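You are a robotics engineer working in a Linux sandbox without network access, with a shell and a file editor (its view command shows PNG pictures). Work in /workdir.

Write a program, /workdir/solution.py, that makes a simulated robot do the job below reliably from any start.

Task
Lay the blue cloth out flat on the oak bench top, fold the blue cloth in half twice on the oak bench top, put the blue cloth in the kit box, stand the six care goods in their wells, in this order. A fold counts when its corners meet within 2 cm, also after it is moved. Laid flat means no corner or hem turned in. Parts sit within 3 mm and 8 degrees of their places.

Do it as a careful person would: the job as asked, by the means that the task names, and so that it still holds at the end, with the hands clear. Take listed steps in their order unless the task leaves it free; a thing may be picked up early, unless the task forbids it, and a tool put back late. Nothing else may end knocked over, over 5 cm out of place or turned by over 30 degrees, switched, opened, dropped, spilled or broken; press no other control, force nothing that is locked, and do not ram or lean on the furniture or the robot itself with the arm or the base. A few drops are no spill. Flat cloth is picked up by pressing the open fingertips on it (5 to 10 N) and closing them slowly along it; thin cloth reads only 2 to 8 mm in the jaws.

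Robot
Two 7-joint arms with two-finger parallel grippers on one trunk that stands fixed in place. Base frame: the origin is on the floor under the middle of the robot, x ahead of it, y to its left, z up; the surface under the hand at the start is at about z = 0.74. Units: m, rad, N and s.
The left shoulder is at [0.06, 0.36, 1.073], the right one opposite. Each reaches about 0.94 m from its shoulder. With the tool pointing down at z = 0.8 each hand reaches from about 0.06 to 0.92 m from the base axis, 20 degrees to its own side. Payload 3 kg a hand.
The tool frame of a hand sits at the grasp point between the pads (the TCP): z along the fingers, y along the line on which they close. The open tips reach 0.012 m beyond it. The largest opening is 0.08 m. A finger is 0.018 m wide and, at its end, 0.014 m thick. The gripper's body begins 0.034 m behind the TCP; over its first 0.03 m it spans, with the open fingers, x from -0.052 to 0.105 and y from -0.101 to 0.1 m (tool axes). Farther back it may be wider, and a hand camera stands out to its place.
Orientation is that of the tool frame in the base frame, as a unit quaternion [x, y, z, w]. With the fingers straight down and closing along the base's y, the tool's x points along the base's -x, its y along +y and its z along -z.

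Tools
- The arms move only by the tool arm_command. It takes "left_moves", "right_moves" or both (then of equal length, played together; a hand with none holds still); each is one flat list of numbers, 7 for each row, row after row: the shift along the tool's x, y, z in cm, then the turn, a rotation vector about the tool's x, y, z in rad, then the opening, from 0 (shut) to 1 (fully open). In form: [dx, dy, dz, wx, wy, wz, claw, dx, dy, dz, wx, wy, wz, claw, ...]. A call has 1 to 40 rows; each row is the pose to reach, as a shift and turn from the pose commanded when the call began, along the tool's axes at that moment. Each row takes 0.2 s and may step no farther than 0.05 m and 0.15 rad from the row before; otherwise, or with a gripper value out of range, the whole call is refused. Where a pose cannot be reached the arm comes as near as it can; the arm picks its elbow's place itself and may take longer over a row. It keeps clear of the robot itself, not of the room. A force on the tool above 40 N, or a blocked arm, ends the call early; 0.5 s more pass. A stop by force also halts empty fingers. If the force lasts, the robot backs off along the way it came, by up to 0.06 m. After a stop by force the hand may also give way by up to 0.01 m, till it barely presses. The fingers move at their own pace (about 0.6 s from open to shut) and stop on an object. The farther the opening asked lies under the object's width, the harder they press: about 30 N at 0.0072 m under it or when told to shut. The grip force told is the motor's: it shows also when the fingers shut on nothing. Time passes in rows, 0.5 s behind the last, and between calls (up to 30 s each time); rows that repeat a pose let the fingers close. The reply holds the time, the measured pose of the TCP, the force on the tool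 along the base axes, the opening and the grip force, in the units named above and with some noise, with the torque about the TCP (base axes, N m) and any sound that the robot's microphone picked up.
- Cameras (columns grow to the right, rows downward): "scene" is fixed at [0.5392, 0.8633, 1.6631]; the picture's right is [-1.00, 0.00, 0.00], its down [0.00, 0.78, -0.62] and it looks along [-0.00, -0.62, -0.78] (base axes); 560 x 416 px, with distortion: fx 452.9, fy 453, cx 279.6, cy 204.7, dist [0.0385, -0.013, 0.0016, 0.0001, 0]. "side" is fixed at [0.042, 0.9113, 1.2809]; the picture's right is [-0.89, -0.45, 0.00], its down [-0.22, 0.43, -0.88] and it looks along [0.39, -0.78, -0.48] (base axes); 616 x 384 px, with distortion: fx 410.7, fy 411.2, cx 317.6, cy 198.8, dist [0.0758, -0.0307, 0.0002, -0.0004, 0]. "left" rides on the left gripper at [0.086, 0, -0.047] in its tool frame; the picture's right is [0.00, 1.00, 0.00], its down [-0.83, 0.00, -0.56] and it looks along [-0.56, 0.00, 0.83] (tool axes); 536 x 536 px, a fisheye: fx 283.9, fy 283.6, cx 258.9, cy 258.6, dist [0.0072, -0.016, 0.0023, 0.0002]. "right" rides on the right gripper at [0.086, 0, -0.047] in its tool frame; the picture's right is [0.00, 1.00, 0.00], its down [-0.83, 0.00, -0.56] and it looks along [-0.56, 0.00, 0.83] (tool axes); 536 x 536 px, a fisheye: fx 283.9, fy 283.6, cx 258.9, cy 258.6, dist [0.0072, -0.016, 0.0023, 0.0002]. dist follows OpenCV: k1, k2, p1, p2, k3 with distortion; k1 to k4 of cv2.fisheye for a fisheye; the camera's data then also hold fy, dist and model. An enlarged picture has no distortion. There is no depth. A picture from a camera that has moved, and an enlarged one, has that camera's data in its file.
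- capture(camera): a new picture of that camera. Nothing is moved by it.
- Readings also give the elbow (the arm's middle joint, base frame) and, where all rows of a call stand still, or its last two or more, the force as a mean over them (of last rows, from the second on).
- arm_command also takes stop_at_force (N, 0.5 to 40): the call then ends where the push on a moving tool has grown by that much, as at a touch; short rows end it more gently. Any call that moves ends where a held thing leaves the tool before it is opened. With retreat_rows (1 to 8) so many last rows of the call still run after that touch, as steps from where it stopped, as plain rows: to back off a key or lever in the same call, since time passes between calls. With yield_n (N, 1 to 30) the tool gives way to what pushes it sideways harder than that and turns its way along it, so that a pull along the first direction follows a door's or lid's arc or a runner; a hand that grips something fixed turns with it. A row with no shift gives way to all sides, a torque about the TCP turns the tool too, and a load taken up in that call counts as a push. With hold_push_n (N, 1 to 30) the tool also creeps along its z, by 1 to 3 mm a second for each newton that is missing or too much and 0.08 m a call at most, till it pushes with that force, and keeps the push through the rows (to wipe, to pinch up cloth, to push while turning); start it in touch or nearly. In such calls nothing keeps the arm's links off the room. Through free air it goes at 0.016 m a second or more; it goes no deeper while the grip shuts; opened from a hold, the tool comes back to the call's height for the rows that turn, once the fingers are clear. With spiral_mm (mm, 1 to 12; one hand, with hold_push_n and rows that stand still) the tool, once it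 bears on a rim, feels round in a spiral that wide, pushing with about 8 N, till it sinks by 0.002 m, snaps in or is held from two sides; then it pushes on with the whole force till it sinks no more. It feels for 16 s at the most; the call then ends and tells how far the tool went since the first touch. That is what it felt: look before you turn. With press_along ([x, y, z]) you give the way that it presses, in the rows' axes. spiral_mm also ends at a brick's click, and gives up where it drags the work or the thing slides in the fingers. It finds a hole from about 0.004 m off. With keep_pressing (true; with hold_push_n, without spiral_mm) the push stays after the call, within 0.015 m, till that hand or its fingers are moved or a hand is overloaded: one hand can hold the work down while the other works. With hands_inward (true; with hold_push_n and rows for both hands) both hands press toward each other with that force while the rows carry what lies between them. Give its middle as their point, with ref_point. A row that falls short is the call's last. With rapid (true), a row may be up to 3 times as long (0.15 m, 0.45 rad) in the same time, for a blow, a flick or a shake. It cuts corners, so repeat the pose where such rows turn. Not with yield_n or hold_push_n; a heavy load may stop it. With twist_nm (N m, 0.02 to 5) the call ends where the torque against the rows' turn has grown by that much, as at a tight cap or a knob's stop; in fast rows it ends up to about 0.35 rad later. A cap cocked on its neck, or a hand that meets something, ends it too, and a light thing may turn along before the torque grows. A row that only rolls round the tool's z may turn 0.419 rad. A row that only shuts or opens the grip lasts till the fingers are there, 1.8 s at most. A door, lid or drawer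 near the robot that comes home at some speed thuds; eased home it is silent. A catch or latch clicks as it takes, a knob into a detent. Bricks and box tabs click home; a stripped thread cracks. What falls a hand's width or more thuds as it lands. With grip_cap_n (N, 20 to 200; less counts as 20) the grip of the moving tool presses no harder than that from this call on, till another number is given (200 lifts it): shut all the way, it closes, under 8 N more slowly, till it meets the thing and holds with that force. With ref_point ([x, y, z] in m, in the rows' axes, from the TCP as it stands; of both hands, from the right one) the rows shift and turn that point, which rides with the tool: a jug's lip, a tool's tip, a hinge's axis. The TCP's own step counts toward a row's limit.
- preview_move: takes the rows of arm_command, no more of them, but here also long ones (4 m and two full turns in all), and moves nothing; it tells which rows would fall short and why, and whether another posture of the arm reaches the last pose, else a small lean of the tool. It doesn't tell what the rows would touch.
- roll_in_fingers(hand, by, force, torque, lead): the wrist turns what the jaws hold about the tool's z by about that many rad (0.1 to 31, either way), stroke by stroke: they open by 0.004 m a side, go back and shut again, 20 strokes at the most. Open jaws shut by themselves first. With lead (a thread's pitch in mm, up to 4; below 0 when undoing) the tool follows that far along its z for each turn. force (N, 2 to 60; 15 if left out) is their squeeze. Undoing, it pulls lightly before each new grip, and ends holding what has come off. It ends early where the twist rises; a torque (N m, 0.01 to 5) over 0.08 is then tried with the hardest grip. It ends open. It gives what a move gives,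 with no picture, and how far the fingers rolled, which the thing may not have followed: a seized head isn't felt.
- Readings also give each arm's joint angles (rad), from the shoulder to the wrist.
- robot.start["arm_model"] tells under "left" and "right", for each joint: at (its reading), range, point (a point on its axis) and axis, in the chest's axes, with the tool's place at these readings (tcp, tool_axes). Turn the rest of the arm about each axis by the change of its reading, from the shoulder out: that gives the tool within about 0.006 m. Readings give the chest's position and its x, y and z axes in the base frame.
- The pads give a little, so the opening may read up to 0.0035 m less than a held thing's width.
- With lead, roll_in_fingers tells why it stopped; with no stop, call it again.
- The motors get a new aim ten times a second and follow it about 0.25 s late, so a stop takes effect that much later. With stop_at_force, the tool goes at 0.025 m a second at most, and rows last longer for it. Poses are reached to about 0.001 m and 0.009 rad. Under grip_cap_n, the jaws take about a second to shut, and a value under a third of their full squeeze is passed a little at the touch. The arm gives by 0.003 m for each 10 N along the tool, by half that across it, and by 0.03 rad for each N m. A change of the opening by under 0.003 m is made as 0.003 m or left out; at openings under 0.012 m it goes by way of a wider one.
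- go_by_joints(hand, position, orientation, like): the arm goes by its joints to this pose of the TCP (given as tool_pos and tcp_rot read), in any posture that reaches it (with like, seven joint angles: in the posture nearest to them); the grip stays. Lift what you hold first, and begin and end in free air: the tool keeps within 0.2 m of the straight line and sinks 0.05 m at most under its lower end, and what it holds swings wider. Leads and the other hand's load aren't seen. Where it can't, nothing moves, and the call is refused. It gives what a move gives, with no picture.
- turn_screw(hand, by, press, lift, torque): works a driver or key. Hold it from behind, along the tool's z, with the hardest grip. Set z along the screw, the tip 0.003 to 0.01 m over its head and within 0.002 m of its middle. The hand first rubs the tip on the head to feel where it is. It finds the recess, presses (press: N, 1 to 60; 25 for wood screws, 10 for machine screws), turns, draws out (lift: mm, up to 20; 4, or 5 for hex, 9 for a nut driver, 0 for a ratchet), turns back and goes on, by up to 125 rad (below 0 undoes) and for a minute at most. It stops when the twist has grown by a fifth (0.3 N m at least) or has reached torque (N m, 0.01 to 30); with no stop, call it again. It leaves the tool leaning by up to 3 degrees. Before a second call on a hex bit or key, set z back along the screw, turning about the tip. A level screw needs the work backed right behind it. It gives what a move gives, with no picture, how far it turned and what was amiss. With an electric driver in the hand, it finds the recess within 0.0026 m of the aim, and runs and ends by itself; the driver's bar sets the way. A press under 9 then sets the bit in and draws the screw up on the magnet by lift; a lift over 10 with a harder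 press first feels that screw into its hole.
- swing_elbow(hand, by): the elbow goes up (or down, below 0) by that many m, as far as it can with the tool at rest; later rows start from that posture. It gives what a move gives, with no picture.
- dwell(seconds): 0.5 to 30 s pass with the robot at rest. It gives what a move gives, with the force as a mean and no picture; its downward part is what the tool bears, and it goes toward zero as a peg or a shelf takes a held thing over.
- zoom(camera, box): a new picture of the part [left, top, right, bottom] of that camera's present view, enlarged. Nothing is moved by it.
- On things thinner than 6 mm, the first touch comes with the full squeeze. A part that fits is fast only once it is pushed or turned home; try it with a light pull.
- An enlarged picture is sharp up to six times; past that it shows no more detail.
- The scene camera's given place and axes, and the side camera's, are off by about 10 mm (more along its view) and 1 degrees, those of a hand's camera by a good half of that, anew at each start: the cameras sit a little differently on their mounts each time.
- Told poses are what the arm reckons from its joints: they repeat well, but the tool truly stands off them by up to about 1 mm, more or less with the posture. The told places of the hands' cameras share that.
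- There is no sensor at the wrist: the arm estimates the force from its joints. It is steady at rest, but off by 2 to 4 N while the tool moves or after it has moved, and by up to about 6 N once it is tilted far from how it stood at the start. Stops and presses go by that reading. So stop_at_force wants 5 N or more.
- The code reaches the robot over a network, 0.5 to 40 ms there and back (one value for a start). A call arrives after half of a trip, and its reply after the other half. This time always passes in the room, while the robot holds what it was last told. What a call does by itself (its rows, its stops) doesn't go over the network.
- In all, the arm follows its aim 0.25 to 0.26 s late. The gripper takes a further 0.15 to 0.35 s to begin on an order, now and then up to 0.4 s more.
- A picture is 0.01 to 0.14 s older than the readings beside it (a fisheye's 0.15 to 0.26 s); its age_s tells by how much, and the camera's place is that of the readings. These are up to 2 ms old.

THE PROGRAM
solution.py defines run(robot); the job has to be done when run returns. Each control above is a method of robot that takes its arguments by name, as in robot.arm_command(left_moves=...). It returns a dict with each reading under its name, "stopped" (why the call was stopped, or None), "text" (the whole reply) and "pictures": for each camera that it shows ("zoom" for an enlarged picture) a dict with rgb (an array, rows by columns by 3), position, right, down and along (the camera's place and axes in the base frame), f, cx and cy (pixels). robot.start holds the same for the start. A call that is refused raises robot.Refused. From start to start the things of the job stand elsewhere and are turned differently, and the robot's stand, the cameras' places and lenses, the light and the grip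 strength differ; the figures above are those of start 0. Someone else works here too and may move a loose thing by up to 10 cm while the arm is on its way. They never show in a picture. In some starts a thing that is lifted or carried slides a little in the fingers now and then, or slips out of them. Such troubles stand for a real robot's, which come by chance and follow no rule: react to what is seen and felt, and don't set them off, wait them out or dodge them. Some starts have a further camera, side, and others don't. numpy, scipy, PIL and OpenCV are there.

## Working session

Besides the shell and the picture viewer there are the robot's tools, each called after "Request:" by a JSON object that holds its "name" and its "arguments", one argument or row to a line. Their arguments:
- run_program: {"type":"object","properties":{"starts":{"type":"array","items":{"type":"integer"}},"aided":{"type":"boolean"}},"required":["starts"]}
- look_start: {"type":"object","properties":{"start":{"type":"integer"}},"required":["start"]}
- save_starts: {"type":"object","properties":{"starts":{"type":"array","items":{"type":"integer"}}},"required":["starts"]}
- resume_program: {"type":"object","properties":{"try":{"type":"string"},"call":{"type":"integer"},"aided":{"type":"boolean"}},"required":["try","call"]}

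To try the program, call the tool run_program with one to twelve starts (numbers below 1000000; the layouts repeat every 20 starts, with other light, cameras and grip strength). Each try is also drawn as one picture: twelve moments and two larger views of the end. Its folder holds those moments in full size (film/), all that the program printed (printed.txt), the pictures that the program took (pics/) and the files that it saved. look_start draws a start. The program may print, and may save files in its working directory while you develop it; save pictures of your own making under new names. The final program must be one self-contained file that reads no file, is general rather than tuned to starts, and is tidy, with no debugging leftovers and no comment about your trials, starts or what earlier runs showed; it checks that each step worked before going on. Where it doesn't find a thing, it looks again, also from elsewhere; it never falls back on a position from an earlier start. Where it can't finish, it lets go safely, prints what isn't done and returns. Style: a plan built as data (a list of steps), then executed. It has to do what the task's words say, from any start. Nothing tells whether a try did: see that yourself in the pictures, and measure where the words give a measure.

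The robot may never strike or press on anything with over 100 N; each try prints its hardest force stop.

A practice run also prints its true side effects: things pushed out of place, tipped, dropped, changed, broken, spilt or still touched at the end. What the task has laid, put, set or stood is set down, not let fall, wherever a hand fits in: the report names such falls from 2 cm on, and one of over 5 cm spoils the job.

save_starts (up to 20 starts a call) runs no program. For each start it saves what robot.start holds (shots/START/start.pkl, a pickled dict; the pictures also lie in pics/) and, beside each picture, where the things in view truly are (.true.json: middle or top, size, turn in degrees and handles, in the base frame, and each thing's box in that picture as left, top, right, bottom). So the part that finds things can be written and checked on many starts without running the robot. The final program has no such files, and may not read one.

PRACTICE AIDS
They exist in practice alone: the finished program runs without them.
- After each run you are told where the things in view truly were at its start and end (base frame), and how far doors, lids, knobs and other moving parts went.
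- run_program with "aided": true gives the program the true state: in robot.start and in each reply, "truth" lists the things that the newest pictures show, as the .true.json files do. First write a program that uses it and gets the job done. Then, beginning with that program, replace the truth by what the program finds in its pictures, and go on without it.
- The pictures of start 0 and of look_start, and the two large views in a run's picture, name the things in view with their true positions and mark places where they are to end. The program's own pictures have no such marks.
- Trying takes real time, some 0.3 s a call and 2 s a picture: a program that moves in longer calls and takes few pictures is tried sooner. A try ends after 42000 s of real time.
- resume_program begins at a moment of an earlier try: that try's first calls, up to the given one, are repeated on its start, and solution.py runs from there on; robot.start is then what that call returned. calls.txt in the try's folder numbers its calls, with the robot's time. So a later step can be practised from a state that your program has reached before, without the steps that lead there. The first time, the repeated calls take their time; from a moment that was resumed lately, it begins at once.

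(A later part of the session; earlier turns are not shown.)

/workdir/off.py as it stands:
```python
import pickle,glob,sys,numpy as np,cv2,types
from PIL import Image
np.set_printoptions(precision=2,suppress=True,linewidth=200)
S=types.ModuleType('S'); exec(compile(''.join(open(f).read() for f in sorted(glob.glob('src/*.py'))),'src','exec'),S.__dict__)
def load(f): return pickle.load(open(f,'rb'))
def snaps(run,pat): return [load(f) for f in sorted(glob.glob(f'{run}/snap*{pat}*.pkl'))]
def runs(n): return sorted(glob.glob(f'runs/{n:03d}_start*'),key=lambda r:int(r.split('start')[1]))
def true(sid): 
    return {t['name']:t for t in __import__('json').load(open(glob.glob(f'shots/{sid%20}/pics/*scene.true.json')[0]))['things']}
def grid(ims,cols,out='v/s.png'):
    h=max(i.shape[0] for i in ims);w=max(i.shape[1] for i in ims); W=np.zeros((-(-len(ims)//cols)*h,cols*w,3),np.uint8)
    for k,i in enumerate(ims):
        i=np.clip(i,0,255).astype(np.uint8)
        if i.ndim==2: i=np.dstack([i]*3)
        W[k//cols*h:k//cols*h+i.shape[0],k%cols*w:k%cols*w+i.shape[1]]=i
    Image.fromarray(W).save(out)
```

```bash
cd /workdir && cat src/g_cloth.py
```

```text
# ---------------------------------------------------------------- handling the cloth

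TOUCH_Z = BENCH_Z + TIP + 0.006     # of the TCP, just short of pressing on the cloth
PINCH_GAP = 0.044
SWINGS = (0, -0.4, 0.4, -0.8, 0.8)


class Cloth:
    """Looks at the cloth, pinches it and lets it go."""

    def __init__(self, arms, room):
        self.arms, self.room = arms, room
        self.shape = None
        self.shunned = []           # hands and places at which a pinch has just failed

    def outline_in(self, view, grain=0.001):
        room = self.room
        low, high = room.edges[[0, 2]] + 0.003, room.edges[[1, 3]] - 0.003
        plan = view.plan(low, high, BENCH_Z + 0.002, grain)
        blue = ((warmth(plan) < -0.02) & (plan[..., 1] > plan[..., 0])).astype(np.uint8)
        box = room.bay + turned([(-0.11, -0.11), (-0.11, 0.11), (0.22, 0.11), (0.22, -0.11)], room.box_heading())
        in_box = cv2.fillConvexPoly(np.zeros_like(blue), np.int32((box - low)[:, ::-1] / grain), 1)
        blue &= (in_box == 0) | (plan[..., 1] > 1.28 * plan[..., 0] + 3)
        found = outlines(cv2.morphologyEx(blue, cv2.MORPH_OPEN, np.ones((3, 3))), low, grain)
        outline, area = max(found, key=lambda f: f[1], default=(None, 0.0))
        return Shape(outline) if area > 0.004 else None

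    def aside(self, hand):
        """Where a hand waits while the other one works on the cloth."""
        return Pose(0.58, self.room.work[1] + 0.44 * SIDE[hand], 0.96, -SIDE[hand] * np.pi / 2)

    def see(self, around=None):
        """Finds the cloth's outline from above; looks from elsewhere if it is not under the camera."""
        work = self.room.work
        if around is None:
            around = work if self.shape else work + [0, 0.15]
        for shift in ((0, 0), (0, 0.25), (0, -0.25), (0.15, 0.1), (-0.1, 0.1)):
            above = {h: view_pose(h, around - [0, 0.02 * SIDE[h]], -SIDE[h] * np.pi / 2, 0.38, 0.45) for h in HANDS}
            hand, other = sorted(HANDS, key=lambda h: norm(camera_place(above[h])[:2] - around) + 0.015 * SIDE[h])
            self.shape = self.outline_in(self.arms.look_from(hand, above[hand], {other: self.aside(other)}))
            if self.shape and norm(self.shape.middle - around) < 0.13:
                return self.shape
            around = self.shape.middle if self.shape else work + shift
        raise Trouble("the cloth is not to be seen")

    def pinch_poses(self, hand, xy, ridge, gap, swings=(0,)):
        """Poses that pinch up a ridge of about this heading at xy, the plainest first, with their cost."""
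        middle, options = middle_yaw(hand, xy), []
        cramped = 4 * max(0.42 - norm(xy - SHOULDER[hand][:2]), 0.0)
        shunned = any(h == hand and norm(xy - place) < 0.01 for h, place in self.shunned)
        for flip, swing, pitch in product((0, np.pi), swings, (0, -0.15, 0.15, -0.3, 0.3, 0.45)):
            pose = pitched(xy, TOUCH_Z, wrap(ridge + flip + swing, middle), pitch, gap)
            if in_reach(hand, pose) and self.room.clearance(pose) > 0.004 and not shunned:
                options.append((cramped + 0.5 * abs(swing) + abs(pitch) + 0.03 * abs(pose.yaw - middle), pose))
        return sorted(options)

    def pinch_one(self, hand, *spot):
        options = self.pinch_poses(hand, *spot)
        if not options:
            raise Trouble(f"the {hand} hand cannot reach the cloth")
        return {hand: options[0][1]}

    def pinch_pair(self, spots, swings=(0,), turn=0.0):
        """The cost of poses for both hands that leave room between the arms, and the poses (None if there are none)."""
        options = [[(cost, pose, arm_balls(hand, pose)) for cost, pose in self.pinch_poses(hand, *spot, swings)
                    if abs(pose.yaw + turn - middle_yaw(hand, self.room.work + [0, 0.12 * SIDE[hand]])) < 2.3]
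                   for hand, spot in zip(HANDS, spots)]
        for left, right in sorted(product(*options), key=lambda pair: pair[0][0] + pair[1][0]):
            if room_between(left[2], right[2]) > 0.029:
                return left[0] + right[0], dict(left=left[1], right=right[1])
        return np.inf, None

    def come_down(self, poses):
        """Brings the fingertips to just over the cloth, two hands from outside; an idle hand steps aside."""
        if not poses:
            raise Trouble("the hands cannot both reach the cloth")
        arms = self.arms
        self.shunned += [(h, xy_of(p)) for h, p in poses.items()]
        ways = {h: arms.route(h, self.aside(h)) for h in HANDS}
        for hand, pose in poses.items():
            outside, above = (within_reach(hand, shifted(pose, by, 0.09)) for by in (apart(poses, hand), (0, 0)))
            ways[hand] = arms.route(hand, outside._replace(z=CLEAR_Z)) + [above, pose._replace(z=pose.z + 0.012)]
        arms.go(ways)
        arms.go({h: [p] for h, p in poses.items()}, step=0.012)

    def pinch(self, poses, drifts=None, force=7):
        """Presses the open fingertips on the cloth and shuts them slowly, drifting so that no hem is strained."""
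        arms = self.arms
        self.come_down(poses)
        arms.move({h: [shifted(p, drifts[h] * k if drifts else (0, 0))._replace(gap=p.gap * (1 - k))
                       for k in np.linspace(0, 1, 9)] for h, p in poses.items()}, lead=3, rest=6, hold_push_n=force)
        self.lift(poses, 0.03)
        self.check_hold(poses)

    def gather(self, poses):
        """Pushes up an arch of cloth and shuts the fingers on it once they are off the bench, so that it stays upright."""
        arms = self.arms
        self.come_down(poses)
        arms.move({h: [p] for h, p in poses.items()}, rest=5, hold_push_n=V['force'])
        arms.move({h: [p._replace(z=arms.pose(h).z, gap=gap) for gap in np.linspace(p.gap, 0.028, 4)]
                   for h, p in poses.items()}, lead=2, rest=5, hold_push_n=V['force'])
        self.lift(poses, 0.016, step=0.006, rest=1)
        arms.set_gap(poses, 0.0)
        self.check_hold(poses)

    def lift(self, hands, height, **options):
        self.arms.move({h: [shifted(self.arms.pose(h), (0, 0), height)] for h in hands}, **options)

    def check_hold(self, hands):
        log('hold',{h:self.arms.gap(h) for h in hands})
        if min(map(self.arms.gap, hands)) < 0.0007:
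            raise Trouble("the cloth is not in the fingers")
        self.shunned = []

    def press_and_slide(self, slides, gap):
        """Presses lightly on the cloth while the hands slide and the fingers open to this gap; then lifts them."""
        arms = self.arms
        poses = {h: arms.pose(h) for h in slides}
        arms.move({h: [shifted(p, slides[h] * k)._replace(gap=p.gap + (gap - p.gap) * k) for k in np.linspace(0, 1, 6)]
                   for h, p in poses.items()}, lead=3, rest=2, hold_push_n=5)
        self.rise(slides)
        self.shunned = []

    def rise(self, hands):
        poses = {h: self.arms.pose(h) for h in hands}
        self.arms.go({h: [within_reach(h, shifted(p, by, dz)) for by, dz in (((0, 0), 0.05), (apart(poses, h), 0.09))]
                      for h, p in poses.items()}, step=0.025)

    def carry(self, poses, stations, width=None):
        """The ways of one hand, or of two as a pair, through stations (middle, height over the bench, turn so far)."""
        ways = {hand: [] for hand in poses}
        for (middle, height, turn), (hand, pose) in product(stations, poses.items()):
            offset = xy_of(pose) - middle_of(poses)
            xy = middle + turned(offset * width / 2 / norm(offset) if width else offset, turn)
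            moved = Pose(*xy, BENCH_Z + height, pose.yaw + turn, *turned(pose[4:6], turn), 0.0)
            ways[hand].append(within_reach(hand, moved))
        return ways

    def let_go(self):
        """Lowers the cloth if it hangs from a hand, opens the fingers and takes the hands away."""
        arms = self.arms
        holding = [h for h in HANDS if arms.asked_gap[h] == 0 and arms.gap(h) > 0.0007]
        if holding:
            arms.move({h: [within_reach(h, arms.pose(h)._replace(z=min(arms.pose(h).z, BENCH_Z + 0.05)))] for h in holding})
            arms.set_gap(holding, 0.04)
        arms.part_hands()


def middle_of(poses):
    return np.mean([xy_of(pose) for pose in poses.values()], axis=0)


def apart(poses, hand):
    """A step away from the other hand, if there is one: the longer, the closer they are."""
    offset = xy_of(poses[hand]) - middle_of(poses)
    return (len(poses) - 1) * np.clip(0.15 - norm(offset), 0.02, 0.09) * unit(heading(offset))


# ---------------------------------------------------------------- spreading the cloth

class Spreader:
    """Works on the cloth until it lies flat."""

    def __init__(self, cloth):
        self.cloth, self.arms, self.room = cloth, cloth.arms, cloth.room
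        self.strokes = []           # their directions, since the cloth was last laid down
        self.held = []              # the places at which it was let go then
        self.largest = 0.0          # the share of its area that has shown at best
        self.stalls = 0             # how often in a row that has not grown

    def spread(self, rounds=40):
        self.strokes, self.held, self.largest, self.stalls = [], [], 0.0, 0
        for done in range(rounds):
            shape = self.cloth.see()
            report(done,shape)
            if len(self.strokes) >= 2 and shape.is_flat(0.011 + 0.0004 * done):
                return
            try:
                if shape.is_nearly_square() and len(self.strokes) < (4 if shape.share > 0.89 else 2):
                    self.smooth(shape)
                else:
                    self.rehang(shape)
            except Trouble as trouble:
                print("while spreading the cloth:", trouble)
                log('TROUBLE',trouble)
                self.cloth.let_go()
        raise Trouble("the cloth does not lie flat")

    def rehang(self, shape):
        """Hangs the cloth by two corners and lays it down; where that has not helped, it takes other holds."""
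        self.stalls = 0 if shape.share > self.largest + 0.04 else self.stalls + 1
        self.largest, self.strokes = max(self.largest, shape.share), []
        square, doubled = shape.is_nearly_square(), shape.share < 0.65
        over = square and shape.share > 0.88 and max(tip.short for tip in shape.tips()) > BLUNT
        stuck = self.stalls >= (4 if shape.share < 0.7 else 9)
        poses = not stuck and self.best_pair(shape, self.held if square or self.stalls > doubled else [],
                                             deep=doubled and self.stalls % 2)
        log('LAY' if poses else 'TOW',over,self.stalls,[np.array(p[:4]) for p in (poses or {}).values()])
        if poses:
            self.stretch_and_lay(shape, poses, over)
            self.held = [xy_of(self.arms.pose(hand)) for hand in HANDS]
        else:
            self.largest, self.stalls, self.held = 0.0, 0, []
            self.tow(shape, aloft=stuck)

    def best_pair(self, shape, shunned, deep):
        """The poses for the two vertices that are most worth holding, or None."""
        pairs = [(pair_merit(shape, a, b) - 0.9 * sum(norm(v.xy - xy) < 0.08 for v in (a, b) for xy in shunned), a, b)
                 for a, b in permutations(shape.vertices, 2)
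                 if norm(a.xy - b.xy) > 0.13 and abs(wrap(heading(a.xy - b.xy) - np.pi / 2)) < 1.45]
        best = (max((pair[0] for pair in pairs), default=0) - 1.5 - len(shunned), None)
        for merit, a, b in sorted(pairs, key=lambda pair: -pair[0]):
            if merit < best[0]:
                break
            spots = [spot_at(a, deep), spot_at(b, deep)]
            turn = wrap(np.pi / 2 - heading(spots[0][0] - spots[1][0]))
            cost, poses = self.cloth.pinch_pair(spots, SWINGS, turn)
            best = max(best, (merit - 0.5 * cost - 0.2 * abs(turn), poses), key=lambda option: option[0])
        return best[1]

    def tow(self, shape, aloft):
        """Drags the cloth to the work square; from the box's side, or if it is there already, it goes through the air."""
        cloth, work = self.cloth, self.room.work
        way = work - shape.middle
        hand = "right" if way[1] > 0.12 else "left"
        aloft = aloft or hand == "right" or norm(way) < 0.05
        ahead = shape.points[np.argmax((shape.points - shape.middle) @ way
                                       - 3 * np.abs(cross(shape.points - shape.middle, way)))]
        xy = shape.middle + (0.6 if aloft or shape.share > 0.4 else 0.1) * (ahead - shape.middle)
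        poses = cloth.pinch_one(hand, xy, heading(way), 0.05, (0, -0.5, 0.5, -1.0, 1.0))
        cloth.pinch(poses)
        if aloft:
            stations = [(xy, 0.30, 0), (work + [0.13, 0], 0.28, 0), (work - [0.11, 0], 0.03, 0)]
        else:
            stations = [(xy + way, 0.045, 0), (xy + way, 0.03, 0)]
        self.arms.go(cloth.carry(poses, stations), within=0.04)
        self.arms.set_gap([hand], 0.05)

    def stretch_and_lay(self, shape, poses, over):
        """Hangs the cloth from both hands, draws it taut and lays it down behind them, the other way up if `over`."""
        arms, cloth = self.arms, self.cloth
        across = xy_of(poses["left"]) - xy_of(poses["right"])
        turn = wrap(np.pi / 2 - heading(across))
        way = np.array([np.sign(cross(across, shape.middle - middle_of(poses))) * (-1 if over else 1), 0])
        give = {h: SIDE[h] * PINCH_GAP / 2 * abs(cross(unit(p.yaw), across)) / norm(across) for h, p in poses.items()}
        cloth.pinch(poses, {h: -give[h] * across / norm(across) * (norm(across) > 0.2) for h in HANDS})
        middle, end = middle_of(poses), self.room.work + way * (CLOTH_SIDE / 2 - 0.03)
        start = np.minimum(end - 0.33 * way + [0, 0.02], 0.80)
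        arms.go(cloth.carry(poses, [(middle + (start - middle) * k ** 2, 0.10 + 0.21 * k ** 0.5, turn * k)
                                    for k in np.linspace(0.1, 1, 5)], arms.span()), within=0.04)
        arms.move(cloth.carry(poses, [(start, 0.31, turn)], 0.35), step=0.005, stop_at_force=6)
        log('stretched',round(arms.span(),3))
        end[1] += max(0.0, arms.span() - 0.25) * 0.7
        slope = ((0, 0.29), (0.35, 0.235), (0.92, 0.035), (1, 0.03 if over else TOUCH_Z - BENCH_Z))
        arms.go(cloth.carry(poses, [(start + (end - start) * k, height, turn) for k, height in slope], arms.span()),
                step=0.035)
        if over:
            arms.set_gap(HANDS, PINCH_GAP)
            cloth.rise(HANDS)
        else:
            cloth.press_and_slide({h: 0.015 * way + [0, give[h]] for h in HANDS}, PINCH_GAP)

    def smooth(self, shape):
        """Strokes two opposite tips outward, presses them down and draws their diagonal straight."""
        def need(ends):
            across = ends[0].xy - ends[1].xy
            again = sum(abs(across @ way) > 0.3 for way in self.strokes)
            return max(end.short for end in ends) - 0.2 * norm(across) - again * (0.012 + (len(self.strokes) == 1))

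        tips = [Tip(tip.xy - tip.short * tip.outward, tip.outward, tip.short) if tip.short > BLUNT
                else Tip(corner.xy, tip.outward, 0.0) for tip, corner in zip(shape.tips(), shape.corners)]
        ends = dict(zip(HANDS, max((sorted(tips[i::2], key=lambda tip: -tip.xy[1]) for i in (0, 1)), key=need)))
        across = ends["left"].xy - ends["right"].xy
        outward = {h: SIDE[h] * across / norm(across) for h in HANDS}
        self.strokes.append(outward["left"])
        depth = {h: max(0.05, end.short + 0.03) for h, end in ends.items()}
        poses = self.cloth.pinch_pair([(ends[h].xy - depth[h] * outward[h], heading(across), 0.0) for h in HANDS], SWINGS)[1]
        log('SMOOTH',[round(e.short*1000) for e in ends.values()],[np.array(p[:4]) for p in (poses or {}).values()])
        self.cloth.come_down(poses)
        self.arms.go({h: [shifted(p, reach * outward[h], -0.002) for reach in (0, depth[h] - (0.014 if ends[h].short else 0.021))]
                      for h, p in poses.items()}, step=0.008)
        slack = max(CLOTH_SIDE * np.sqrt(2) - norm(across) - sum(end.short for end in ends.values()), 0.0)
        self.cloth.press_and_slide({h: outward[h] * (slack / 2 + 0.003 + 1.5 * ends[h].short) for h in HANDS}, 0.0)


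def spot_at(vertex, deep):
    """Where to pinch a vertex of the outline, the heading of the ridge, and the opening. A deep pinch takes one layer."""
    inset = 0.055 if deep else np.clip(0.027 / np.tan(vertex.angle / 2), 0.02, 0.035)
    return vertex.xy + inset * unit(vertex.inward), vertex.inward, PINCH_GAP


# ---------------------------------------------------------------- folding the cloth and putting it away

class Folder:
    """Folds the flat cloth twice and draws it into the box."""

    def __init__(self, cloth):
        self.cloth, self.arms, self.room = cloth, cloth.arms, cloth.room

    def hang_and_lay(self, poses, ridge, end, way, sweep, drop=0.0):
        """Lifts the cloth by the ridge until both halves hang, and lays them down together, the fold leading."""
        arms, cloth = self.arms, self.cloth
        turn = wrap(heading(way) + np.pi / 2 - ridge, 0, np.pi)
        start = end - way * (sweep + 0.13)
        arms.go(cloth.carry(poses, [(middle_of(poses), 0.17, 0), (start, 0.17, turn)]), step=0.025, rest=2)
        cloth.check_hold(poses)
        hang(arms,poses,start,way)
        arms.go(cloth.carry(poses, [(start, 0.16-drop, turn), (end - 0.13 * way, 0.105, turn),
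                                    (end - 0.015 * way, 0.03, turn), (end, 0.021, turn)]), step=0.025)
        if drop:
            arms.set_gap(poses, 0.03)
            arms.go({h: [within_reach(h, shifted(arms.pose(h), way * 0.03, 0.02))] for h in poses}, step=0.02)
        else: arms.set_gap(poses, 0.02)
        cloth.rise(poses)

    def fold_first(self):
        cloth, work = self.cloth, self.room.work
        centre, lines = cloth.shape.middle_lines()
        line = max(lines, key=lambda line: abs(line[1]))
        line = line * np.sign(line[1]) * (1 - 0.044 / norm(line))
        poses = cloth.pinch_pair([(centre + SIDE[h] * line / 2, heading(line), PINCH_GAP) for h in HANDS])[1]
        cloth.pinch(poses)
        if V['pair']:
            way, middle = unit(0.6), np.array([max(work[0], 0.60), work[1] + 0.02])
            self.hang_and_lay(poses, heading(line), middle + 0.07 * way, way, 0.10, .01)
        else:
            middle = work
            self.hang_and_lay(poses, heading(line), self.room.work - [0.085, 0], unit(np.pi), 0.13, .01)
        shape = cloth.see(middle); report('f1',shape)
        if not shape.is_oblong(CLOTH_SIDE / 2, CLOTH_SIDE, 0.012):
            raise Trouble("the halves do not lie on each other")

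    def fold_second(self):
        cloth, bay = self.cloth, self.room.bay
        centre, lines = cloth.shape.middle_lines()
        ridge = wrap(heading(min(lines, key=norm)), 0.6, np.pi)
        if V['pair']:
            options = (cloth.pinch_pair([(centre + SIDE[h] * half * unit(ridge), ridge, FULL_GAP) for h in HANDS])[1]
                       for half in (0.053, 0.056, 0.059))
            poses = next(filter(None, options), None)
            way, end, sweep = unit(0.6 - np.pi / 2), self.room.work + [0.06, -0.10], 0.10
        else:
            poses = cloth.pinch_one("left", centre, ridge, FULL_GAP)
            way, end, sweep = unit(-np.pi / 2), np.array([bay[0], max(bay[1] + BAY_SIDE / 2 + 0.08, 0.0)]), 0.16
        log('FOLD2',V,[np.array(p) for p in (poses or {}).values()])
        cloth.gather(poses)
        self.hang_and_lay(poses, ridge, end, way, sweep)
        shape = cloth.see(end - 0.06 * way); report('f2',shape)
        if not shape.is_oblong(CLOTH_SIDE / 2, CLOTH_SIDE / 2, 0.012):
            raise Trouble("the quarters do not lie on each other")

    def stow(self, deep=0.022, gap=0.034):
        """Scoops up the pack's fold with the right hand and draws the pack over the rim into the box."""
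        arms, cloth, room = self.arms, self.cloth, self.room
        shape = cloth.shape
        room.look_at_box()
        into = unit(room.box_heading())
        a, b = sorted((corner.xy for corner in shape.corners), key=lambda xy: xy @ into)[2:]
        way = unit(wrap(heading(a - b) + np.pi / 2, heading(into), np.pi))
        edge = shape.points[np.abs(cross(shape.points - (a + b) / 2, way)) < 0.01]
        xy = (a + b) / 2 + way * (((edge - (a + b) / 2) @ way).max() - deep + gap / 2)
        turn = wrap(heading(into) - heading(way))
        stations = [(xy + 0.015 * way, 0.055, 0)] + [
            (room.bay + into * along, height, turn)
            for along, height in ((-0.11, 0.067), (-0.02, 0.067), (0.045, 0.028), (0.062, 0.023))]
        options = [(min(room.goods_clearance(p) for p in cloth.carry({"right": pose}, stations)["right"]), cost, pose)
                   for cost, pose in cloth.pinch_poses("right", xy, heading(way) + np.pi / 2, gap)]
        if not options:
            raise Trouble("the right hand cannot reach the pack")
        pose = min(options, key=lambda option: option[1] - 50 * min(option[0], 0.015))[2]
        poses = {"right": shifted(pose, (0, 0), 0.004)}
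        cloth.pinch(poses, {"right": -way * gap / 2}, force=6)
        arms.go(cloth.carry(poses, stations), step=0.02)
        arms.set_gap(poses, 0.024)
        cloth.rise(poses)
        self.check_stowed()

    def check_stowed(self):
        room = self.room
        room.look_at_box()
        shape = self.cloth.see(room.bay); report('box',shape)
        if np.abs(turned(shape.points - room.bay, -room.box_heading())).max() > BAY_SIDE / 2:
            raise Trouble("the cloth is not inside the box")
        if not shape.is_oblong(CLOTH_SIDE / 2, CLOTH_SIDE / 2, 0.014):
            raise Trouble("the cloth has not stayed folded")
```

```bash
cd /workdir && cat src/h_plan.py dev/hooks.py dev/res.py dev/full.py dev/x.py dev/z.py
```

```text
# ---------------------------------------------------------------- the plan

# undo: how to let go after a failure; back: how many steps earlier to begin again; vital: later steps depend on it
Step = namedtuple("Step", "name action undo tries back vital", defaults=(3, 0, True))


def make_plan(arms):
    room = Room(arms)
    goods, cloth = Goods(arms, room), Cloth(arms, room)
    spreader, folder = Spreader(cloth), Folder(cloth)
    return [
        Step("look over the bench", room.survey, arms.part_hands),
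        *[Step(f"get the {good.name} out of the cloth's way", partial(goods.clear_away, good), goods.let_go,
               tries=5, vital=False) for good in GOODS],
        Step("lay the cloth out flat", spreader.spread, cloth.let_go, tries=2),
        Step("fold the cloth in half", folder.fold_first, cloth.let_go, tries=5, back=1),
        Step("fold the cloth in half again", folder.fold_second, cloth.let_go, tries=4, back=2),
        Step("put the cloth in the kit box", folder.stow, cloth.let_go, tries=3, back=3),
        *[Step(f"stand the {good.name} in its well", partial(goods.stand_in_well, good), goods.let_go,
               tries=6, vital=False) for good in GOODS],
        Step("have every good in its well", goods.check_all, goods.let_go, back=len(GOODS), vital=False),
    ]


def execute(plan):
    """Takes the steps in their order, repeating those that fail. Returns the names of those not done."""
    failures, done, index = Counter(), set(), 0
    while index < len(plan):
        step = plan[index]
        log('STEP',step.name,'call',_N[0]); TAG[0]='see_'+'-'.join(step.name.split()[:3:2]+step.name.split()[-1:])
        try:
            step.action()
            done.add(index)
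            index += 1
        except Trouble as trouble:
            print(f"could not {step.name}: {trouble}")
            log('FAILED',trouble)
            with suppress(Trouble):
                step.undo()
            failures[index] += 1
            done -= set(range(index - step.back, index + 1)) if step.vital else {index}
            if failures[index] < step.tries and not hurry(step):
                index -= step.back
            elif step.vital and not hurry(step):
                break
            else:
                failures[index] = 0
                index += 1
    return [step.name for index, step in enumerate(plan) if index not in done]


def run(robot):
    arms = Arms(robot)
    left_undone = execute(make_plan(arms))
    with suppress(Trouble):
        arms.travel({hand: parked(hand) for hand in HANDS})
    print("not done: " + "; ".join(left_undone) if left_undone else "the job is done")

# ================= development hooks
import time as _time, pickle as _pickle
_T0=_time.time(); _N=[0,0]; _ARMS=[None]; TAG=['']
def log(*a):
    with open('log.txt','a') as f, np.printoptions(precision=4,suppress=True,linewidth=200): print(*a,file=f)
def truth(name):
    for t in _ARMS[0].readings.get('truth') or []:
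        if t['name']==name: return t
_TR={}
_call=Arms.call
def _logged(self,control,**kw):
    _ARMS[0]=self
    try: r=_call(self,control,**kw)
    except Trouble as e:
        log('REFUSED',control,e); raise
    _N[0]+=1
    for t in r.get('truth') or []: _TR[t['name']]=t
    if control in('capture','zoom'):
        _N[1]+=1; cam=kw['camera']; c=truth('blue cloth')
        _pickle.dump({'pic':r['pictures'][cam if control=='capture' else 'zoom'],'cloth':c,'mount':self.mount.get(cam),'truth':r.get('truth'),'st':{k:v for k,v in self.readings.items() if k not in('pictures','text','truth')}},open(f'snap{_N[1]:03d}_{TAG[0]}_{cam}.pkl','wb'))
        log(f'#{_N[0]} snap{_N[1]} {cam} {TAG[0]}',(c.get('own_corners'),c.get('lies_open'),c.get('top_z')) if c else '')
    else:
        hs=[h for h in HANDS if h+'_moves' in kw or kw.get('hand')==h]
        n=max([len(kw.get(h+'_moves',[]))//7 for h in HANDS])
        msg=f"#{_N[0]} {control if control!='arm_command' else ''} n={n} {({k:v for k,v in kw.items() if 'moves' not in k}) or ''} real={_time.time()-_T0:.0f} clk={r.get('clock')}"
        if control=='preview_move': msg+=' '+r['text']
        else:
            for h in hs: msg+=f" {h[0].upper()}={np.round(self.pose(h)[:6],4).tolist()} F={r.get(h+'_force')} o={r.get(h+'_opening')} g={r.get(h+'_gripper_force')}"
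            if r.get('stopped'): msg+=' STOP '+str(r['stopped'])[:200]
            extra=[l for l in r['text'].split('\n') if any(w in l for w in('short','reach','sound','heard','limit','left the')) and not r.get('stopped')]
            if extra: msg+='\nTEXT '+' | '.join(extra)[:400]
        log(msg)
    return r
Arms.call=_logged
_STARTS={(0.6581,0.2306):0,(0.4804,0.0669):1,(0.483,0.0473):2,(0.5956,0.2632):3,(0.676,0.1743):4,(0.5148,0.1834):5,(0.4802,0.0689):6,(0.5914,0.1984):7,(0.4807,0.2654):8,(0.5423,0.1109):9,(0.6035,0.1539):10,(0.6719,0.0375):11,(0.5235,0.2892):12,(0.5981,0.2269):13,(0.5152,0.0684):14,(0.603,0.1384):15,(0.4085,-0.0387):16,(0.4698,0.2728):17,(0.6165,0.19):18,(0.4077,0.0501):19}
def start_id(robot):
    p=np.array(robot.start['left_tool_pos'][:2]); return min(_STARTS.items(),key=lambda kv:np.linalg.norm(p-kv[0]))[1]
def thing(robot,name):
    return [t for t in robot.start['truth'] if t['name']==name][0]

def report(tag,s=None):
    t=_TR['blue cloth']; c=np.array(t['own_corners'])
    log('SHAPE',tag,*(('area',round(s.area/CLOTH_SIDE**2,3),'frame',np.int32(norm(np.array(s.sides))*1000),'miss',int(s.missing*1000),*((np.int32(s.spans(1)*1000),np.int32(s.spans(2)[:2]*1000)) if s.is_nearly_square() else ())) if s else ()),'| open',t['lies_open'],'top',t['top_z'],np.int32([1000*norm(c[i]-c[j]) for i,j in((0,1),(1,2),(2,3),(3,0),(0,2),(1,3))]),np.int32(np.round((c-c.mean(0))[:,:2]*1000)).tolist())
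def rebuild(robot,base,gaps=None):
    import glob,re
    a=Arms(robot); room=Room(a); d=f'/workdir/runs/{base}'
    for h in HANDS: a.mount[h]=_pickle.load(open(sorted(glob.glob(f'{d}/snap*see*_{h}.pkl'))[-1],'rb'))['mount']
    l=[l for l in open(d+'/log.txt') if l.startswith('edges')][0]; v=np.array(list(map(float,re.findall(r'-?\d+\.\d*',l))))
    room.edges,room.bay,room.work=v[:4],v[4:6],v[6:8]; a.walls=(v[1]+.005,v[2]-.005)
    room.wells={g:room.bay+[0,-.145] for g in GOODS}
    for f in sorted(glob.glob(f'{d}/snap*.pkl')):
        for t in _pickle.load(open(f,'rb'))['truth'] or []: _TR[t['name']]=t
    room.goods={g:np.array(_TR[g.name]['centre'][:2]) for g in GOODS}
    C=Cloth(a,room); C.shape=True
    a.asked_gap={h:a.gap(h) if a.gap(h)>.01 else 0.0 for h in HANDS}
    return a,room,C
def variant():
    import fcntl
    with open('/workdir/queue.txt','r+') as f:
        fcntl.flock(f,fcntl.LOCK_EX); L=f.read().strip().split('\n'); f.seek(0); f.truncate(); f.write('\n'.join(L[1:]))
    log('VARIANT',L[0]); return eval('dict('+L[0]+')')
V={}
def hang(arms,poses,start,way):
    arms.look(list(poses)[-1])
    if 'blue cloth' in _TR:
        c=np.array(_TR['blue cloth']['own_corners']); log('hang',np.int32(np.c_[turned(c[:,:2]-start,-heading(way)),c[:,2]-BENCH_Z-.17]*1000).tolist())
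def found(good,p):
    t=_TR.get(good.name)
    if t: log('found',good.name,'stands' if stands(p) else 'lies','fit',round(p.fit,2),'err',np.round((middle_of_good(good,p)-t['centre'])*1000,1),'tilt',t.get('tilt'),'yaw',t.get('yaw'),round(np.degrees(heading(p.axis))))
def minutes(): return (_time.time()-_T0)/60
def hurry(step): return 'cloth' in step.name and 'way' not in step.name and minutes()>V.get('retry',40)
_survey=Room.survey
def _s(self):
    _survey(self); log('edges',self.edges,'bay',self.bay,'work',self.work)
Room.survey=_s
_see=Cloth.see
def _see2(self,around=None):
    if around is None and minutes()>V.get('limit',52): V['skip']=1; raise Trouble('out of time')
    return _see(self,around)
Cloth.see=_see2
def _skipping(f):
    def g(self):
        if V.get('skip'): raise Trouble('skipped')
        f(self)
    return g
for _n in('fold_first','fold_second','stow'): setattr(Folder,_n,_skipping(getattr(Folder,_n)))
def topple(robot):
    a=Arms(robot); plan=make_plan(a); room=plan[0].action.__self__; G=plan[-1].action.__self__; C=plan[7].action.__self__.cloth; room.survey(); R='right'; rng=np.random.default_rng(V['topple'])
    s=C.see(); poses=C.pinch_one('left',s.middle,0.,.05,(0,.5,-.5,1,-1)); C.pinch(poses); a.go(C.carry(poses,[(s.middle,.2,0),(room.work+[0,.38],.1,0),(room.work+[0,.38],.04,0)])); a.set_gap(['left'],.05)
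    for k,g in enumerate(GOODS):
        TAG[0]='top'
        try:
            G.pick(g,G.find(g)); p=a.pose(R); xy=xy_of(p)+(room.wells[g]-xy_of(p))*rng.uniform(0,.9)
            a.travel({R:within_reach(R,pitched(xy,.86,p.yaw,.5,0.))}); a.set_gap([R],.07); a.call('dwell',seconds=2); a.look(R); log('LYING',_TR[g.name])
        except Trouble as e: log('TOPPLE',e)
    log('CALL',_N[0]); log('UNDONE',execute(plan[-7:]))
_run=run
def run(robot):
    V.update(variant())
    topple(robot) if V.get('topple') else _run(robot)
    for g in GOODS: t=_TR[g.name]; log('END',g.name,t['centre'],t.get('tilt'))
V={}
def hurry(step): return False
def found(*a): pass
def hang(*a): pass
def corners(): return np.array(_TR['blue cloth']['own_corners'])
def plies(c,way):
    o=np.argsort(-c[:,:2]@way); (Lb,Ub),(Lt,Ut)=[sorted(e,key=lambda i:c[i,2]) for e in(o[:2],o[2:])]; return Ub,Lb,Lt,Ut
def tell(tag,o,way,hung=False):
    c=corners(); Ub,Lb,Lt,Ut=o; f=lambda d:[int(round(1000*(-d[2] if hung else -d[:2]@way))),int(round(1000*d[0]))]
    log('RES',tag,[f(c[i]-c[Lb]) for i in(Ub,Lt,Ut)],'gap',int(1000*norm(c[:,None,:2]-c[:,:2]).max()),'top',_TR['blue cloth']['top_z'])
def peek(a,tag):
    TAG[0]=tag; a.call('capture',camera='scene')
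def run(robot):
    V.update(variant()); a,room,C=rebuild(robot,V.get('base','039_start54')); g=V.get; L='left'; way=unit(-np.pi/2)
    TAG[0]='see'; s=C.see(room.work); report('f1',s); o=plies(corners(),way)
    if g('iron'):
        centre,lines=s.middle_lines(); long=max(lines,key=norm); long=long/norm(long); spine=centre-[norm(min(lines,key=norm))/2-g('in',.006),0]
        for k in g('spots',(0,.045,-.045,.09,-.09,.118,-.118)):
            p=C.pinch_poses(L,spine+k*long,heading(long)+np.pi/2,.016)[0][1]; p=p._replace(z=p.z+.006)
            if k==0: C.come_down({L:p})
            else: a.go({L:[shifted(a.pose(L),(0,0),.018),shifted(p,(0,0),.012),p]})
            a.move({L:[p]},rest=6,hold_push_n=g('iron'))
        C.rise([L]); s=C.see(room.work); report('f1',s)
    centre,lines=s.middle_lines(); ridge=wrap(heading(min(lines,key=norm)),0,np.pi)
    poses=C.pinch_one(L,centre+g('off',0)*unit(ridge)-way*g('bias',0),ridge,g('gap',FULL_GAP)); p=poses[L]; F=g('force',20)
    C.come_down(poses); a.move({L:[p]},rest=5,hold_push_n=F)
    a.move({L:[p._replace(z=a.pose(L).z,gap=x) for x in np.linspace(p.gap,g('narrow',.028),4)]},lead=2,rest=5,hold_push_n=F)
    C.lift(poses,g('up',.016),step=.006,rest=1); a.set_gap(poses,0.); log('hold',a.gap(L))
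    end=np.array([room.bay[0],max(room.bay[1]+.23,0.)]); start=end-way*(g('sweep',.16)+.13); turn=wrap(heading(way)+np.pi/2-ridge,0,np.pi); roll=g('roll',0)
    def at(xy,h,r=0,t=turn): return within_reach(L,Pose(*xy,BENCH_Z+h,p.yaw+t,*(-way*r),0.))
    a.go({L:[at(xy_of(p),.17,0,0),at(start,.17)]},step=.025,rest=2)
    if g('peek'): a.go({'right':[Pose(.62,start[1]-.26,.86,np.pi/2,0,.3)]}); TAG[0]='hang'; a.look('right'); tell('hang',o,way,True); a.go({'right':[C.aside('right')]})
    low=max(.021,.103*np.sin(roll)-.034*np.cos(roll)+.006)
    a.go({L:[at(start,.16,roll),at(end-.13*way,.105,roll),at(end-.015*way,low+.009,roll),at(end,low,roll)]},step=.025)
    a.set_gap(poses,.02)
    if roll: a.go({L:[shifted(a.pose(L),way*.02,.012)]},step=.012)
    C.rise(poses); TAG[0]='see'; s=C.see(end-.06*way); report('f2',s); tell('f2',o,way); return a,room,C,s,o
_x=run
def run(robot):
    a,room,C,s,o=_x(robot); g=V.get; L=g('hand','left'); W=unit(-np.pi/2)
    for rep in range(g('reps',1)):
        p,q=sorted((k.xy for k in s.corners),key=lambda xy: xy@W)[2:]; m=(p+q)/2; w=unit(wrap(heading(p-q)+np.pi/2,heading(W),np.pi))
        m=m+g('off',0)*np.array([1,0]); deep,gap=g('deep',.022),g('gap',.034)
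        edge=s.points[np.abs(cross(s.points-m,w))<.01]; xy=m+w*(((edge-m)@w).max()-deep+gap/2)
        poses=C.pinch_one(L,xy,heading(w)+np.pi/2,gap); poses={L:shifted(poses[L],(0,0),.004)}
        C.pinch(poses,{L:-w*gap/2},force=6)
        W=-W; end=np.array([.6,.06])+W*.07; start=end-W*.26; turn=wrap(heading(W)-heading(w),0,np.pi)
        a.go(C.carry(poses,[(xy-w*.05,.10,0),(xy-w*.1,.17,0),(start,.17,turn)]),step=.025,rest=2)
        a.go(C.carry(poses,[(start,.16,turn),(end-.13*W,.105,turn),(end-.015*W,.03,turn),(end,.021,turn)]),step=.025)
        a.set_gap(poses,.02); C.rise(poses); s=C.see(end-.06*W); report('f2',s); tell('after',o,W)
```

```bash
cd /workdir && cat t31.py && python3 t31.py 2>&1 | tail -30; grep -h "go_by_joints" runs/039_start54/log.txt | cut -c1-330 | head -5; grep -h -B1 "go_by_joints" runs/039_start54/log.txt | grep -o "clk=[0-9.]*" | head; cat kin.py
```

```text
from off import *
import re
for run in runs(37)+runs(39):
    l=[l for l in open(run+'/log.txt') if l.startswith('edges')]
    if not l: continue
    v=list(map(float,re.findall(r'-?\d+\.\d*',l[0]))); o=[]
    for f in sorted(glob.glob(run+'/snap*right.pkl')):
        s=load(f)['st']; o.append((round(s['right_elbow'][1]-v[2],3),f.split('snap')[1][:-10],s['right_joint angles'][2]))
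    print(run[-2:],'near %.2f right %.2f'%(v[0],v[2]),sorted(o)[:2])
ims=[]
for n in(99,100):
    d=load(glob.glob(f'runs/039_start48/snap{n:03d}*')[0]); v=S.View(d['pic'],d['mount']); g=S.GOODS[3]; u=np.int32(v.pixels([.493,.113,.765])); print(u,S.sightings_of(v,g),v.hsv[u[1]-3:u[1]+4:3,u[0]-3:u[0]+4:3].reshape(-1,3).tolist().__repr__()[:0],v.hsv[u[1],u[0]])
    ims+=[cv2.resize(cv2.getRectSubPix(i,(70,70),(float(u[0]),float(u[1]))),(280,280),interpolation=0) for i in(v.colour,np.float32(S.hue_mask(v,g)*255))]
grid(ims,4)
20 near 0.34 right -0.64 [(0.214, '063_see_stand-yellow-well', 0.117), (0.217, '062_see_stand-yellow-well', 0.096)]
21 near 0.39 right -0.74 [(0.294, '104_see_stand-purple-well', -0.068), (0.298, '105_see_stand-purple-well', -0.059)]
22 near 0.24 right -0.69 [(0.239, '016_see_get-yellow-way', -0.696), (0.267, '030_see_get-yellow-way', -0.543)]
23 near 0.34 right -0.59 [(0.203, '008_see_look-the-bench', -0.005), (0.204, '088_see_stand-pink-well', -0.04)]
24 near 0.39 right -0.69 [(0.264, '058_see_stand-purple-well', -0.115), (0.275, '059_see_stand-purple-well', -0.115)]
25 near 0.29 right -0.54 [(0.129, '062_see_stand-teal-well', -0.321), (0.153, '008_see_look-the-bench', -0.01)]
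27 near 0.24 right -0.69 [(0.26, '119_see_stand-teal-well', 0.309), (0.26, '120_see_stand-teal-well', 0.295)]
28 near 0.18 right -0.54 [(0.148, '008_', -0.038), (0.183, '013_', -0.005)]
32 near 0.44 right -0.59 [(0.207, '008_see_look-the-bench', -0.005), (0.228, '045_see_stand-purple-well', -0.7)]
33 near 0.44 right -0.64 [(0.251, '065_see_stand-purple-well', -0.136), (0.256, '063_see_stand-purple-well', -0.145)]
36 near 0.29 right -0.79 [(0.293, '057_see_stand-purple-well', 0.571), (0.342, '076_see_stand-yellow-well', -0.215)]
37 near 0.29 right -0.54 [(0.117, '110_see_stand-purple-well', -0.923), (0.117, '120_see_stand-purple-well', -1.124)]
48 near 0.19 right -0.54 [(0.102, '099_see_stand-yellow-well', 1.265), (0.113, '159_see_stand-yellow-well', -0.298)]
49 near 0.29 right -0.69 [(0.253, '060_see_have-good-well', 0.483), (0.257, '039_see_stand-green-well', 0.031)]
50 near 0.39 right -0.74 [(0.28, '098_see_stand-yellow-well', 0.031), (0.282, '099_see_stand-yellow-well', 0.044)]
52 near 0.44 right -0.59 [(0.202, '008_see_look-the-bench', -0.017), (0.243, '004_see_look-the-bench', -0.009)]
53 near 0.44 right -0.64 [(0.214, '066_see_stand-purple-well', 0.059), (0.216, '071_see_stand-purple-well', 0.829)]
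54 near 0.34 right -0.69 [(0.233, '047_see_stand-purple-well', 0.227), (0.237, '048_see_stand-purple-well', 0.188)]
55 near 0.44 right -0.64 [(0.147, '173_see_stand-green-well', 0.707), (0.155, '169_see_stand-green-well', 0.66)]
56 near 0.29 right -0.79 [(0.295, '057_see_stand-yellow-well', 1.234), (0.33, '056_see_stand-purple-well', 0.447)]
57 near 0.29 right -0.54 [(0.153, '008_see_look-the-bench', -0.003), (0.159, '042_see_stand-green-well', -0.232)]
58 near 0.34 right -0.59 [(0.205, '008_see_look-the-bench', -0.014), (0.211, '067_see_stand-red-well', -0.23)]
59 near 0.29 right -0.69 [(0.264, '053_see_stand-green-well', -0.126), (0.268, '019_top', -1.005)]
[471 207] []  [ 55.36   0.65 137.09]
[314 246] []  [176.8    0.01 206.13]
#23 go_by_joints n=0 {'hand': 'right', 'position': [0.6216, -0.364, 1.0337], 'orientation': [0.0010003947335990497, 0.980386838926992, -0.0010003947335989593, -0.1970777625189974], 'like': [-0.007122386684321848, 0.365, 0.0, 1.688, 0.0, 1.539, -0.00508157106611228]} real=114 clk=35.2 R=[0.6217, -0.3643, 1.0339, -0.002, -0.3968, 
#148 go_by_joints n=0 {'hand': 'right', 'position': [0.5092, 0.114, 1.0399], 'orientation': [-0.6859917681481731, 0.6919916961494691, -0.15999808003455934, -0.15799810403412734], 'like': [0.8122547894215831, 0.654, 0.0, 1.234, 0.0, 1.714, -0.7498333195454133]} real=1756 clk=341.2 R=[0.5088, 0.1138, 1.0406, 1.565, 0.0001, -0.4522
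#162 go_by_joints n=0 {'hand': 'right', 'position': [0.5801, -0.3603, 0.9602], 'orientation': [-0.7061052175166991, 0.7081055155833187, -0.001000149033309772, 0.0010001490333097723], 'like': [-0.0005768120875385566, 0.075, 0.0, 2.295, 0.0, 0.778, -1.5685442864549024]} real=1951 clk=371.9 R=[0.58, -0.3603, 0.9599, 1.568, 0.0028, 
#163 go_by_joints n=0 {'hand': 'left', 'position': [0.6015, -0.0167, 1.0401], 'orientation': [0.6888505356488872, 0.689850318719495, 0.15796572515605833, -0.1569659420854504], 'like': [0.6078074068716286, 0.635, 0.0, 1.297, 0.0, 1.646, -0.961538593854069]} real=1955 clk=373.8 L=[0.6011, -0.0168, 1.0401, -1.5664, 0.0005, 0.4464] 
#177 go_by_joints n=0 {'hand': 'left', 'position': [0.58, 0.5198, 0.9602], 'orientation': [0.7081055155833185, 0.7061052175166992, 0.0010001490333097721, -0.001000149033309772], 'like': [-0.29814754226125384, 0.147, 0.0, 2.21, 0.0, 0.801, -1.8717727214836826]} real=2114 clk=401.5 L=[0.5799, 0.5194, 0.9604, -1.5736, 0.0, 0.0028] 
clk=35.2
clk=341.2
clk=371.9
clk=373.8
clk=401.5
clk=643.8
import numpy as np,pickle
from scipy.spatial.transform import Rotation as Rot
from scipy.optimize import least_squares
st=pickle.load(open('shots/0/start.pkl','rb')); M=st['arm_model']; CH=np.array([0,0,1.073])
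def fk(h,q):
    m=M[h]; R=np.eye(3); t=np.zeros(3); pts=[]
    for a,p,q0,qi in zip(m['axis'],m['point'],m['at'],q):
        pts.append(R@np.array(p)+t+CH)
        r=Rot.from_rotvec(np.array(a)/np.linalg.norm(a)*(qi-q0)).as_matrix()
        t=t+R@(np.array(p)-r@np.array(p)); R=R@r
    return R@np.array(m['tcp'])+t+CH, Rot.from_matrix(R@np.array(m['tool_axes']).T), pts
def down(yaw=0., pitch=0., roll=0.):
    return Rot.from_euler('z',yaw)*Rot.from_euler('y',-pitch)*Rot.from_euler('x',roll)*Rot.from_quat([0,1,0,0])
def ik(h,p,R,q0=None):
    m=M[h]; lo,hi=np.array(m['range']).T; q0=np.array(m['at']) if q0 is None else q0
    def f(q):
        P,Q,_=fk(h,q); return np.r_[(P-p)*10,(Q*R.inv()).as_rotvec()*2,(q-q0)*.01,q[2]*.02]
    r=least_squares(f,np.clip(q0,lo+.01,hi-.01),bounds=(lo,hi)); P,Q,pts=fk(h,r.x)
    return r.x,np.linalg.norm(P-p),(Q*R.inv()).magnitude(),pts
if __name__=='__main__':
    np.set_printoptions(precision=2,suppress=True)
    for pitch in(0,.3,.5,.7,.9):
        for r in np.arange(.74,1.,.01):
            q,e,a,_=ik('right',np.array([.06+r,-.36,.755]),down(0,pitch))
            if e>.001 or q[3]<.55: print('pitch',pitch,'reach',round(r-.01,2),q);break
    for z in(.98,1.1,1.25,1.4):
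      for r in(.65,.72,.8):
        for pitch in(1.2,1.57):
            q,e,a,pts=ik('right',np.array([.06+r,-.36,z]),down(0,pitch)); print(z,r,pitch,q,round(e,3),round(a,2),pts[3])
```

```bash
cd /workdir && grep -v "^#" runs/039_start53/log.txt | grep -n -A45 "STEP stand the purple" | cut -c1-190 | head -70; cat lg.sh; cat t15.py
```

```text
122:STEP stand the purple pearl vial in its well call 343
123-found purple pearl vial lies fit 0.8 err [-0.1  0.3 -3.8] tilt 90 yaw -74.0 17
124-LAYOUT
125-pick purple pearl vial [0.7545 0.2913 0.     0.    ] (0.016, 0.0145, 0, 0.0) free 0.022285438686611175
126-found purple pearl vial lies fit 0.89 err [ 0.8 -0.6 -3.8] tilt 90 yaw -74.0 17
127-found purple pearl vial lies fit 0.81 err [ 2.   0.5 -4.8] tilt 90 yaw 89.0 180
128-RAISE [ 0.6374  0.0236  0.757   3.1396  0.8312 -0.0016  0.032 ]
129-found purple pearl vial lies fit 0.79 err [-1.5 -1.8 -4.8] tilt 90 yaw 89.0 180
130-FAILED the purple pearl vial is not to be seen
131:STEP stand the purple pearl vial in its well call 398
132-FAILED the purple pearl vial is not to be seen
133:STEP stand the purple pearl vial in its well call 408
134-FAILED the purple pearl vial is not to be seen
135:STEP stand the purple pearl vial in its well call 419
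136-FAILED the purple pearl vial is not to be seen
137:STEP stand the purple pearl vial in its well call 429
138-FAILED the purple pearl vial is not to be seen
139:STEP stand the purple pearl vial in its well call 439
140-FAILED the purple pearl vial is not to be seen
141-STEP stand the yellow wax stick in its well call 449
142-found yellow wax stick stands fit 0.85 err [-1.2 -1.1  0. ] tilt 0 yaw 57.0 0
143-pick yellow wax stick [0.775  0.0952 0.     0.    ] (0.02, 0.035, 0, None) free 0.01200000000000001
144-found yellow wax stick stands fit 0.92 err [-2.2 -0.7  0. ] tilt 0 yaw 57.0 0
145-well yellow wax stick 0.0009007185097799376 [0.1146 0.     0.    ] slide -1.0000000000000009 fit 0.898032444726432
146-seat yellow wax stick short -0.7000000000000339 off [-0.9531  0.7711]
147-STEP stand the red dusting brush in its well call 470
148-found red dusting brush stands fit 0.84 err [-0.9 -2.   0.5] tilt 0 yaw -17.0 0
149-pick red dusting brush [ 0.7771 -0.2209  0.2927 -0.0657] (0.014, 0.0371, 0.3, None) free 0.014948491376660211
150-found red dusting brush stands fit 0.95 err [-3.5 -0.5  0.5] tilt 0 yaw -17.0 0
151-well red dusting brush 0.0014147574332686412 [1.0357 0.153  0.2581] slide -2.0000000000000018 fit 0.8823845486390077
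152-seat red dusting brush short 0.19999999999997797 off [ 0.7922 -0.2348]
153-STEP stand the teal wash bottle in its well call 491
154-found teal wash bottle stands fit 0.89 err [-0.4 -0.6  0. ] tilt 0 yaw 65.0 0
155-pick teal wash bottle [ 0.78   -0.1335  0.     -0.    ] (0.031, 0.04000000000000001, 0, None) free 0.04800000000000004
156-found teal wash bottle stands fit 0.93 err [-2.1 -0.7  0. ] tilt 0 yaw 65.0 0
157-well teal wash bottle 0.002697728816206251 [0.51 0.   0.  ] slide -1.0000000000000009 fit 0.9232909311685803
158-seat teal wash bottle short 0.39999999999995595 off [0.4084 0.118 ]
159-STEP have every good in its well call 511
160-check pink polish jar [0. 2.] 1
161-check green silk reel [-5. -0.] 1
162-check purple pearl vial None 1
163-check yellow wax stick [-2. -0.] 1
164-check red dusting brush [ 2. -2.] 1
165-check teal wash bottle [ 1. -1.] 1
166-FAILED not every good stands in its well
167-STEP stand the pink polish jar in its well call 516
168-STEP stand the green silk reel in its well call 516
169:STEP stand the purple pearl vial in its well call 516
170-FAILED the purple pearl vial is not to be seen
171:STEP stand the purple pearl vial in its well call 526
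172-FAILED the purple pearl vial is not to be seen
173:STEP stand the purple pearl vial in its well call 537
174-FAILED the purple pearl vial is not to be seen
175:STEP stand the purple pearl vial in its well call 547
176-FAILED the purple pearl vial is not to be seen
177:STEP stand the purple pearl vial in its well call 557
178-FAILED the purple pearl vial is not to be seen
179:STEP stand the purple pearl vial in its well call 567
180-FAILED the purple pearl vial is not to be seen
181-STEP stand the yellow wax stick in its well call 577
182-STEP stand the red dusting brush in its well call 577
183-STEP stand the teal wash bottle in its well call 577
184-STEP have every good in its well call 577
185-check pink polish jar [-0.  2.] 1
186-check green silk reel [-6. -0.] 1
187-check purple pearl vial None 1
188-check yellow wax stick [-2. -1.] 1
189-check red dusting brush [ 2. -2.] 1
190-check teal wash bottle [ 1. -0.] 1
191-FAILED not every good stands in its well
#!/bin/sh
# lg.sh RUN START : non-call lines of a log
grep -v '^#\|^left_\|^right_\|^left\|^righ' runs/$1_start$2/log.txt | sed 's/np.float64//g; s/Pose(.*yaw=(\(.\{5\}\).*lean_x=(\(.\{5\}\).*lean_y=(\(.\{5\}\).*gap[^)]*)/yaw \1 \2 \3/' | cut -c1-${3:-170}
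from off import *
# t15.py cols size run/start[:n,n] ... : raw pictures, plus true corners
cols=int(sys.argv[1]); N=int(sys.argv[2]); ims=[]
for a in sys.argv[3:]:
    r,_,ns=a.partition(':'); run=f'runs/{r.replace("/","_start")}'
    for f in sorted(glob.glob(run+'/snap*.pkl')):
        name=f.split('/')[-1][4:-4]; n=int(name[:3])
        if ns and str(n) not in ns.split(','): continue
        d=load(f); p=np.ascontiguousarray(d['pic']['rgb']).copy()
        if d['cloth'] and d['mount'] is not None:
            v=S.View(d['pic'],d['mount'])
            for u in v.pixels(np.array(d['cloth']['own_corners'])): cv2.circle(p,(int(u[0]),int(u[1])),2,(255,0,0),-1)
        p=cv2.resize(p,(N,N),interpolation=cv2.INTER_AREA); cv2.putText(p,f'{r}:{name}',(4,14),0,.42,(255,255,0),1); ims.append(p)
grid(ims,cols)
```

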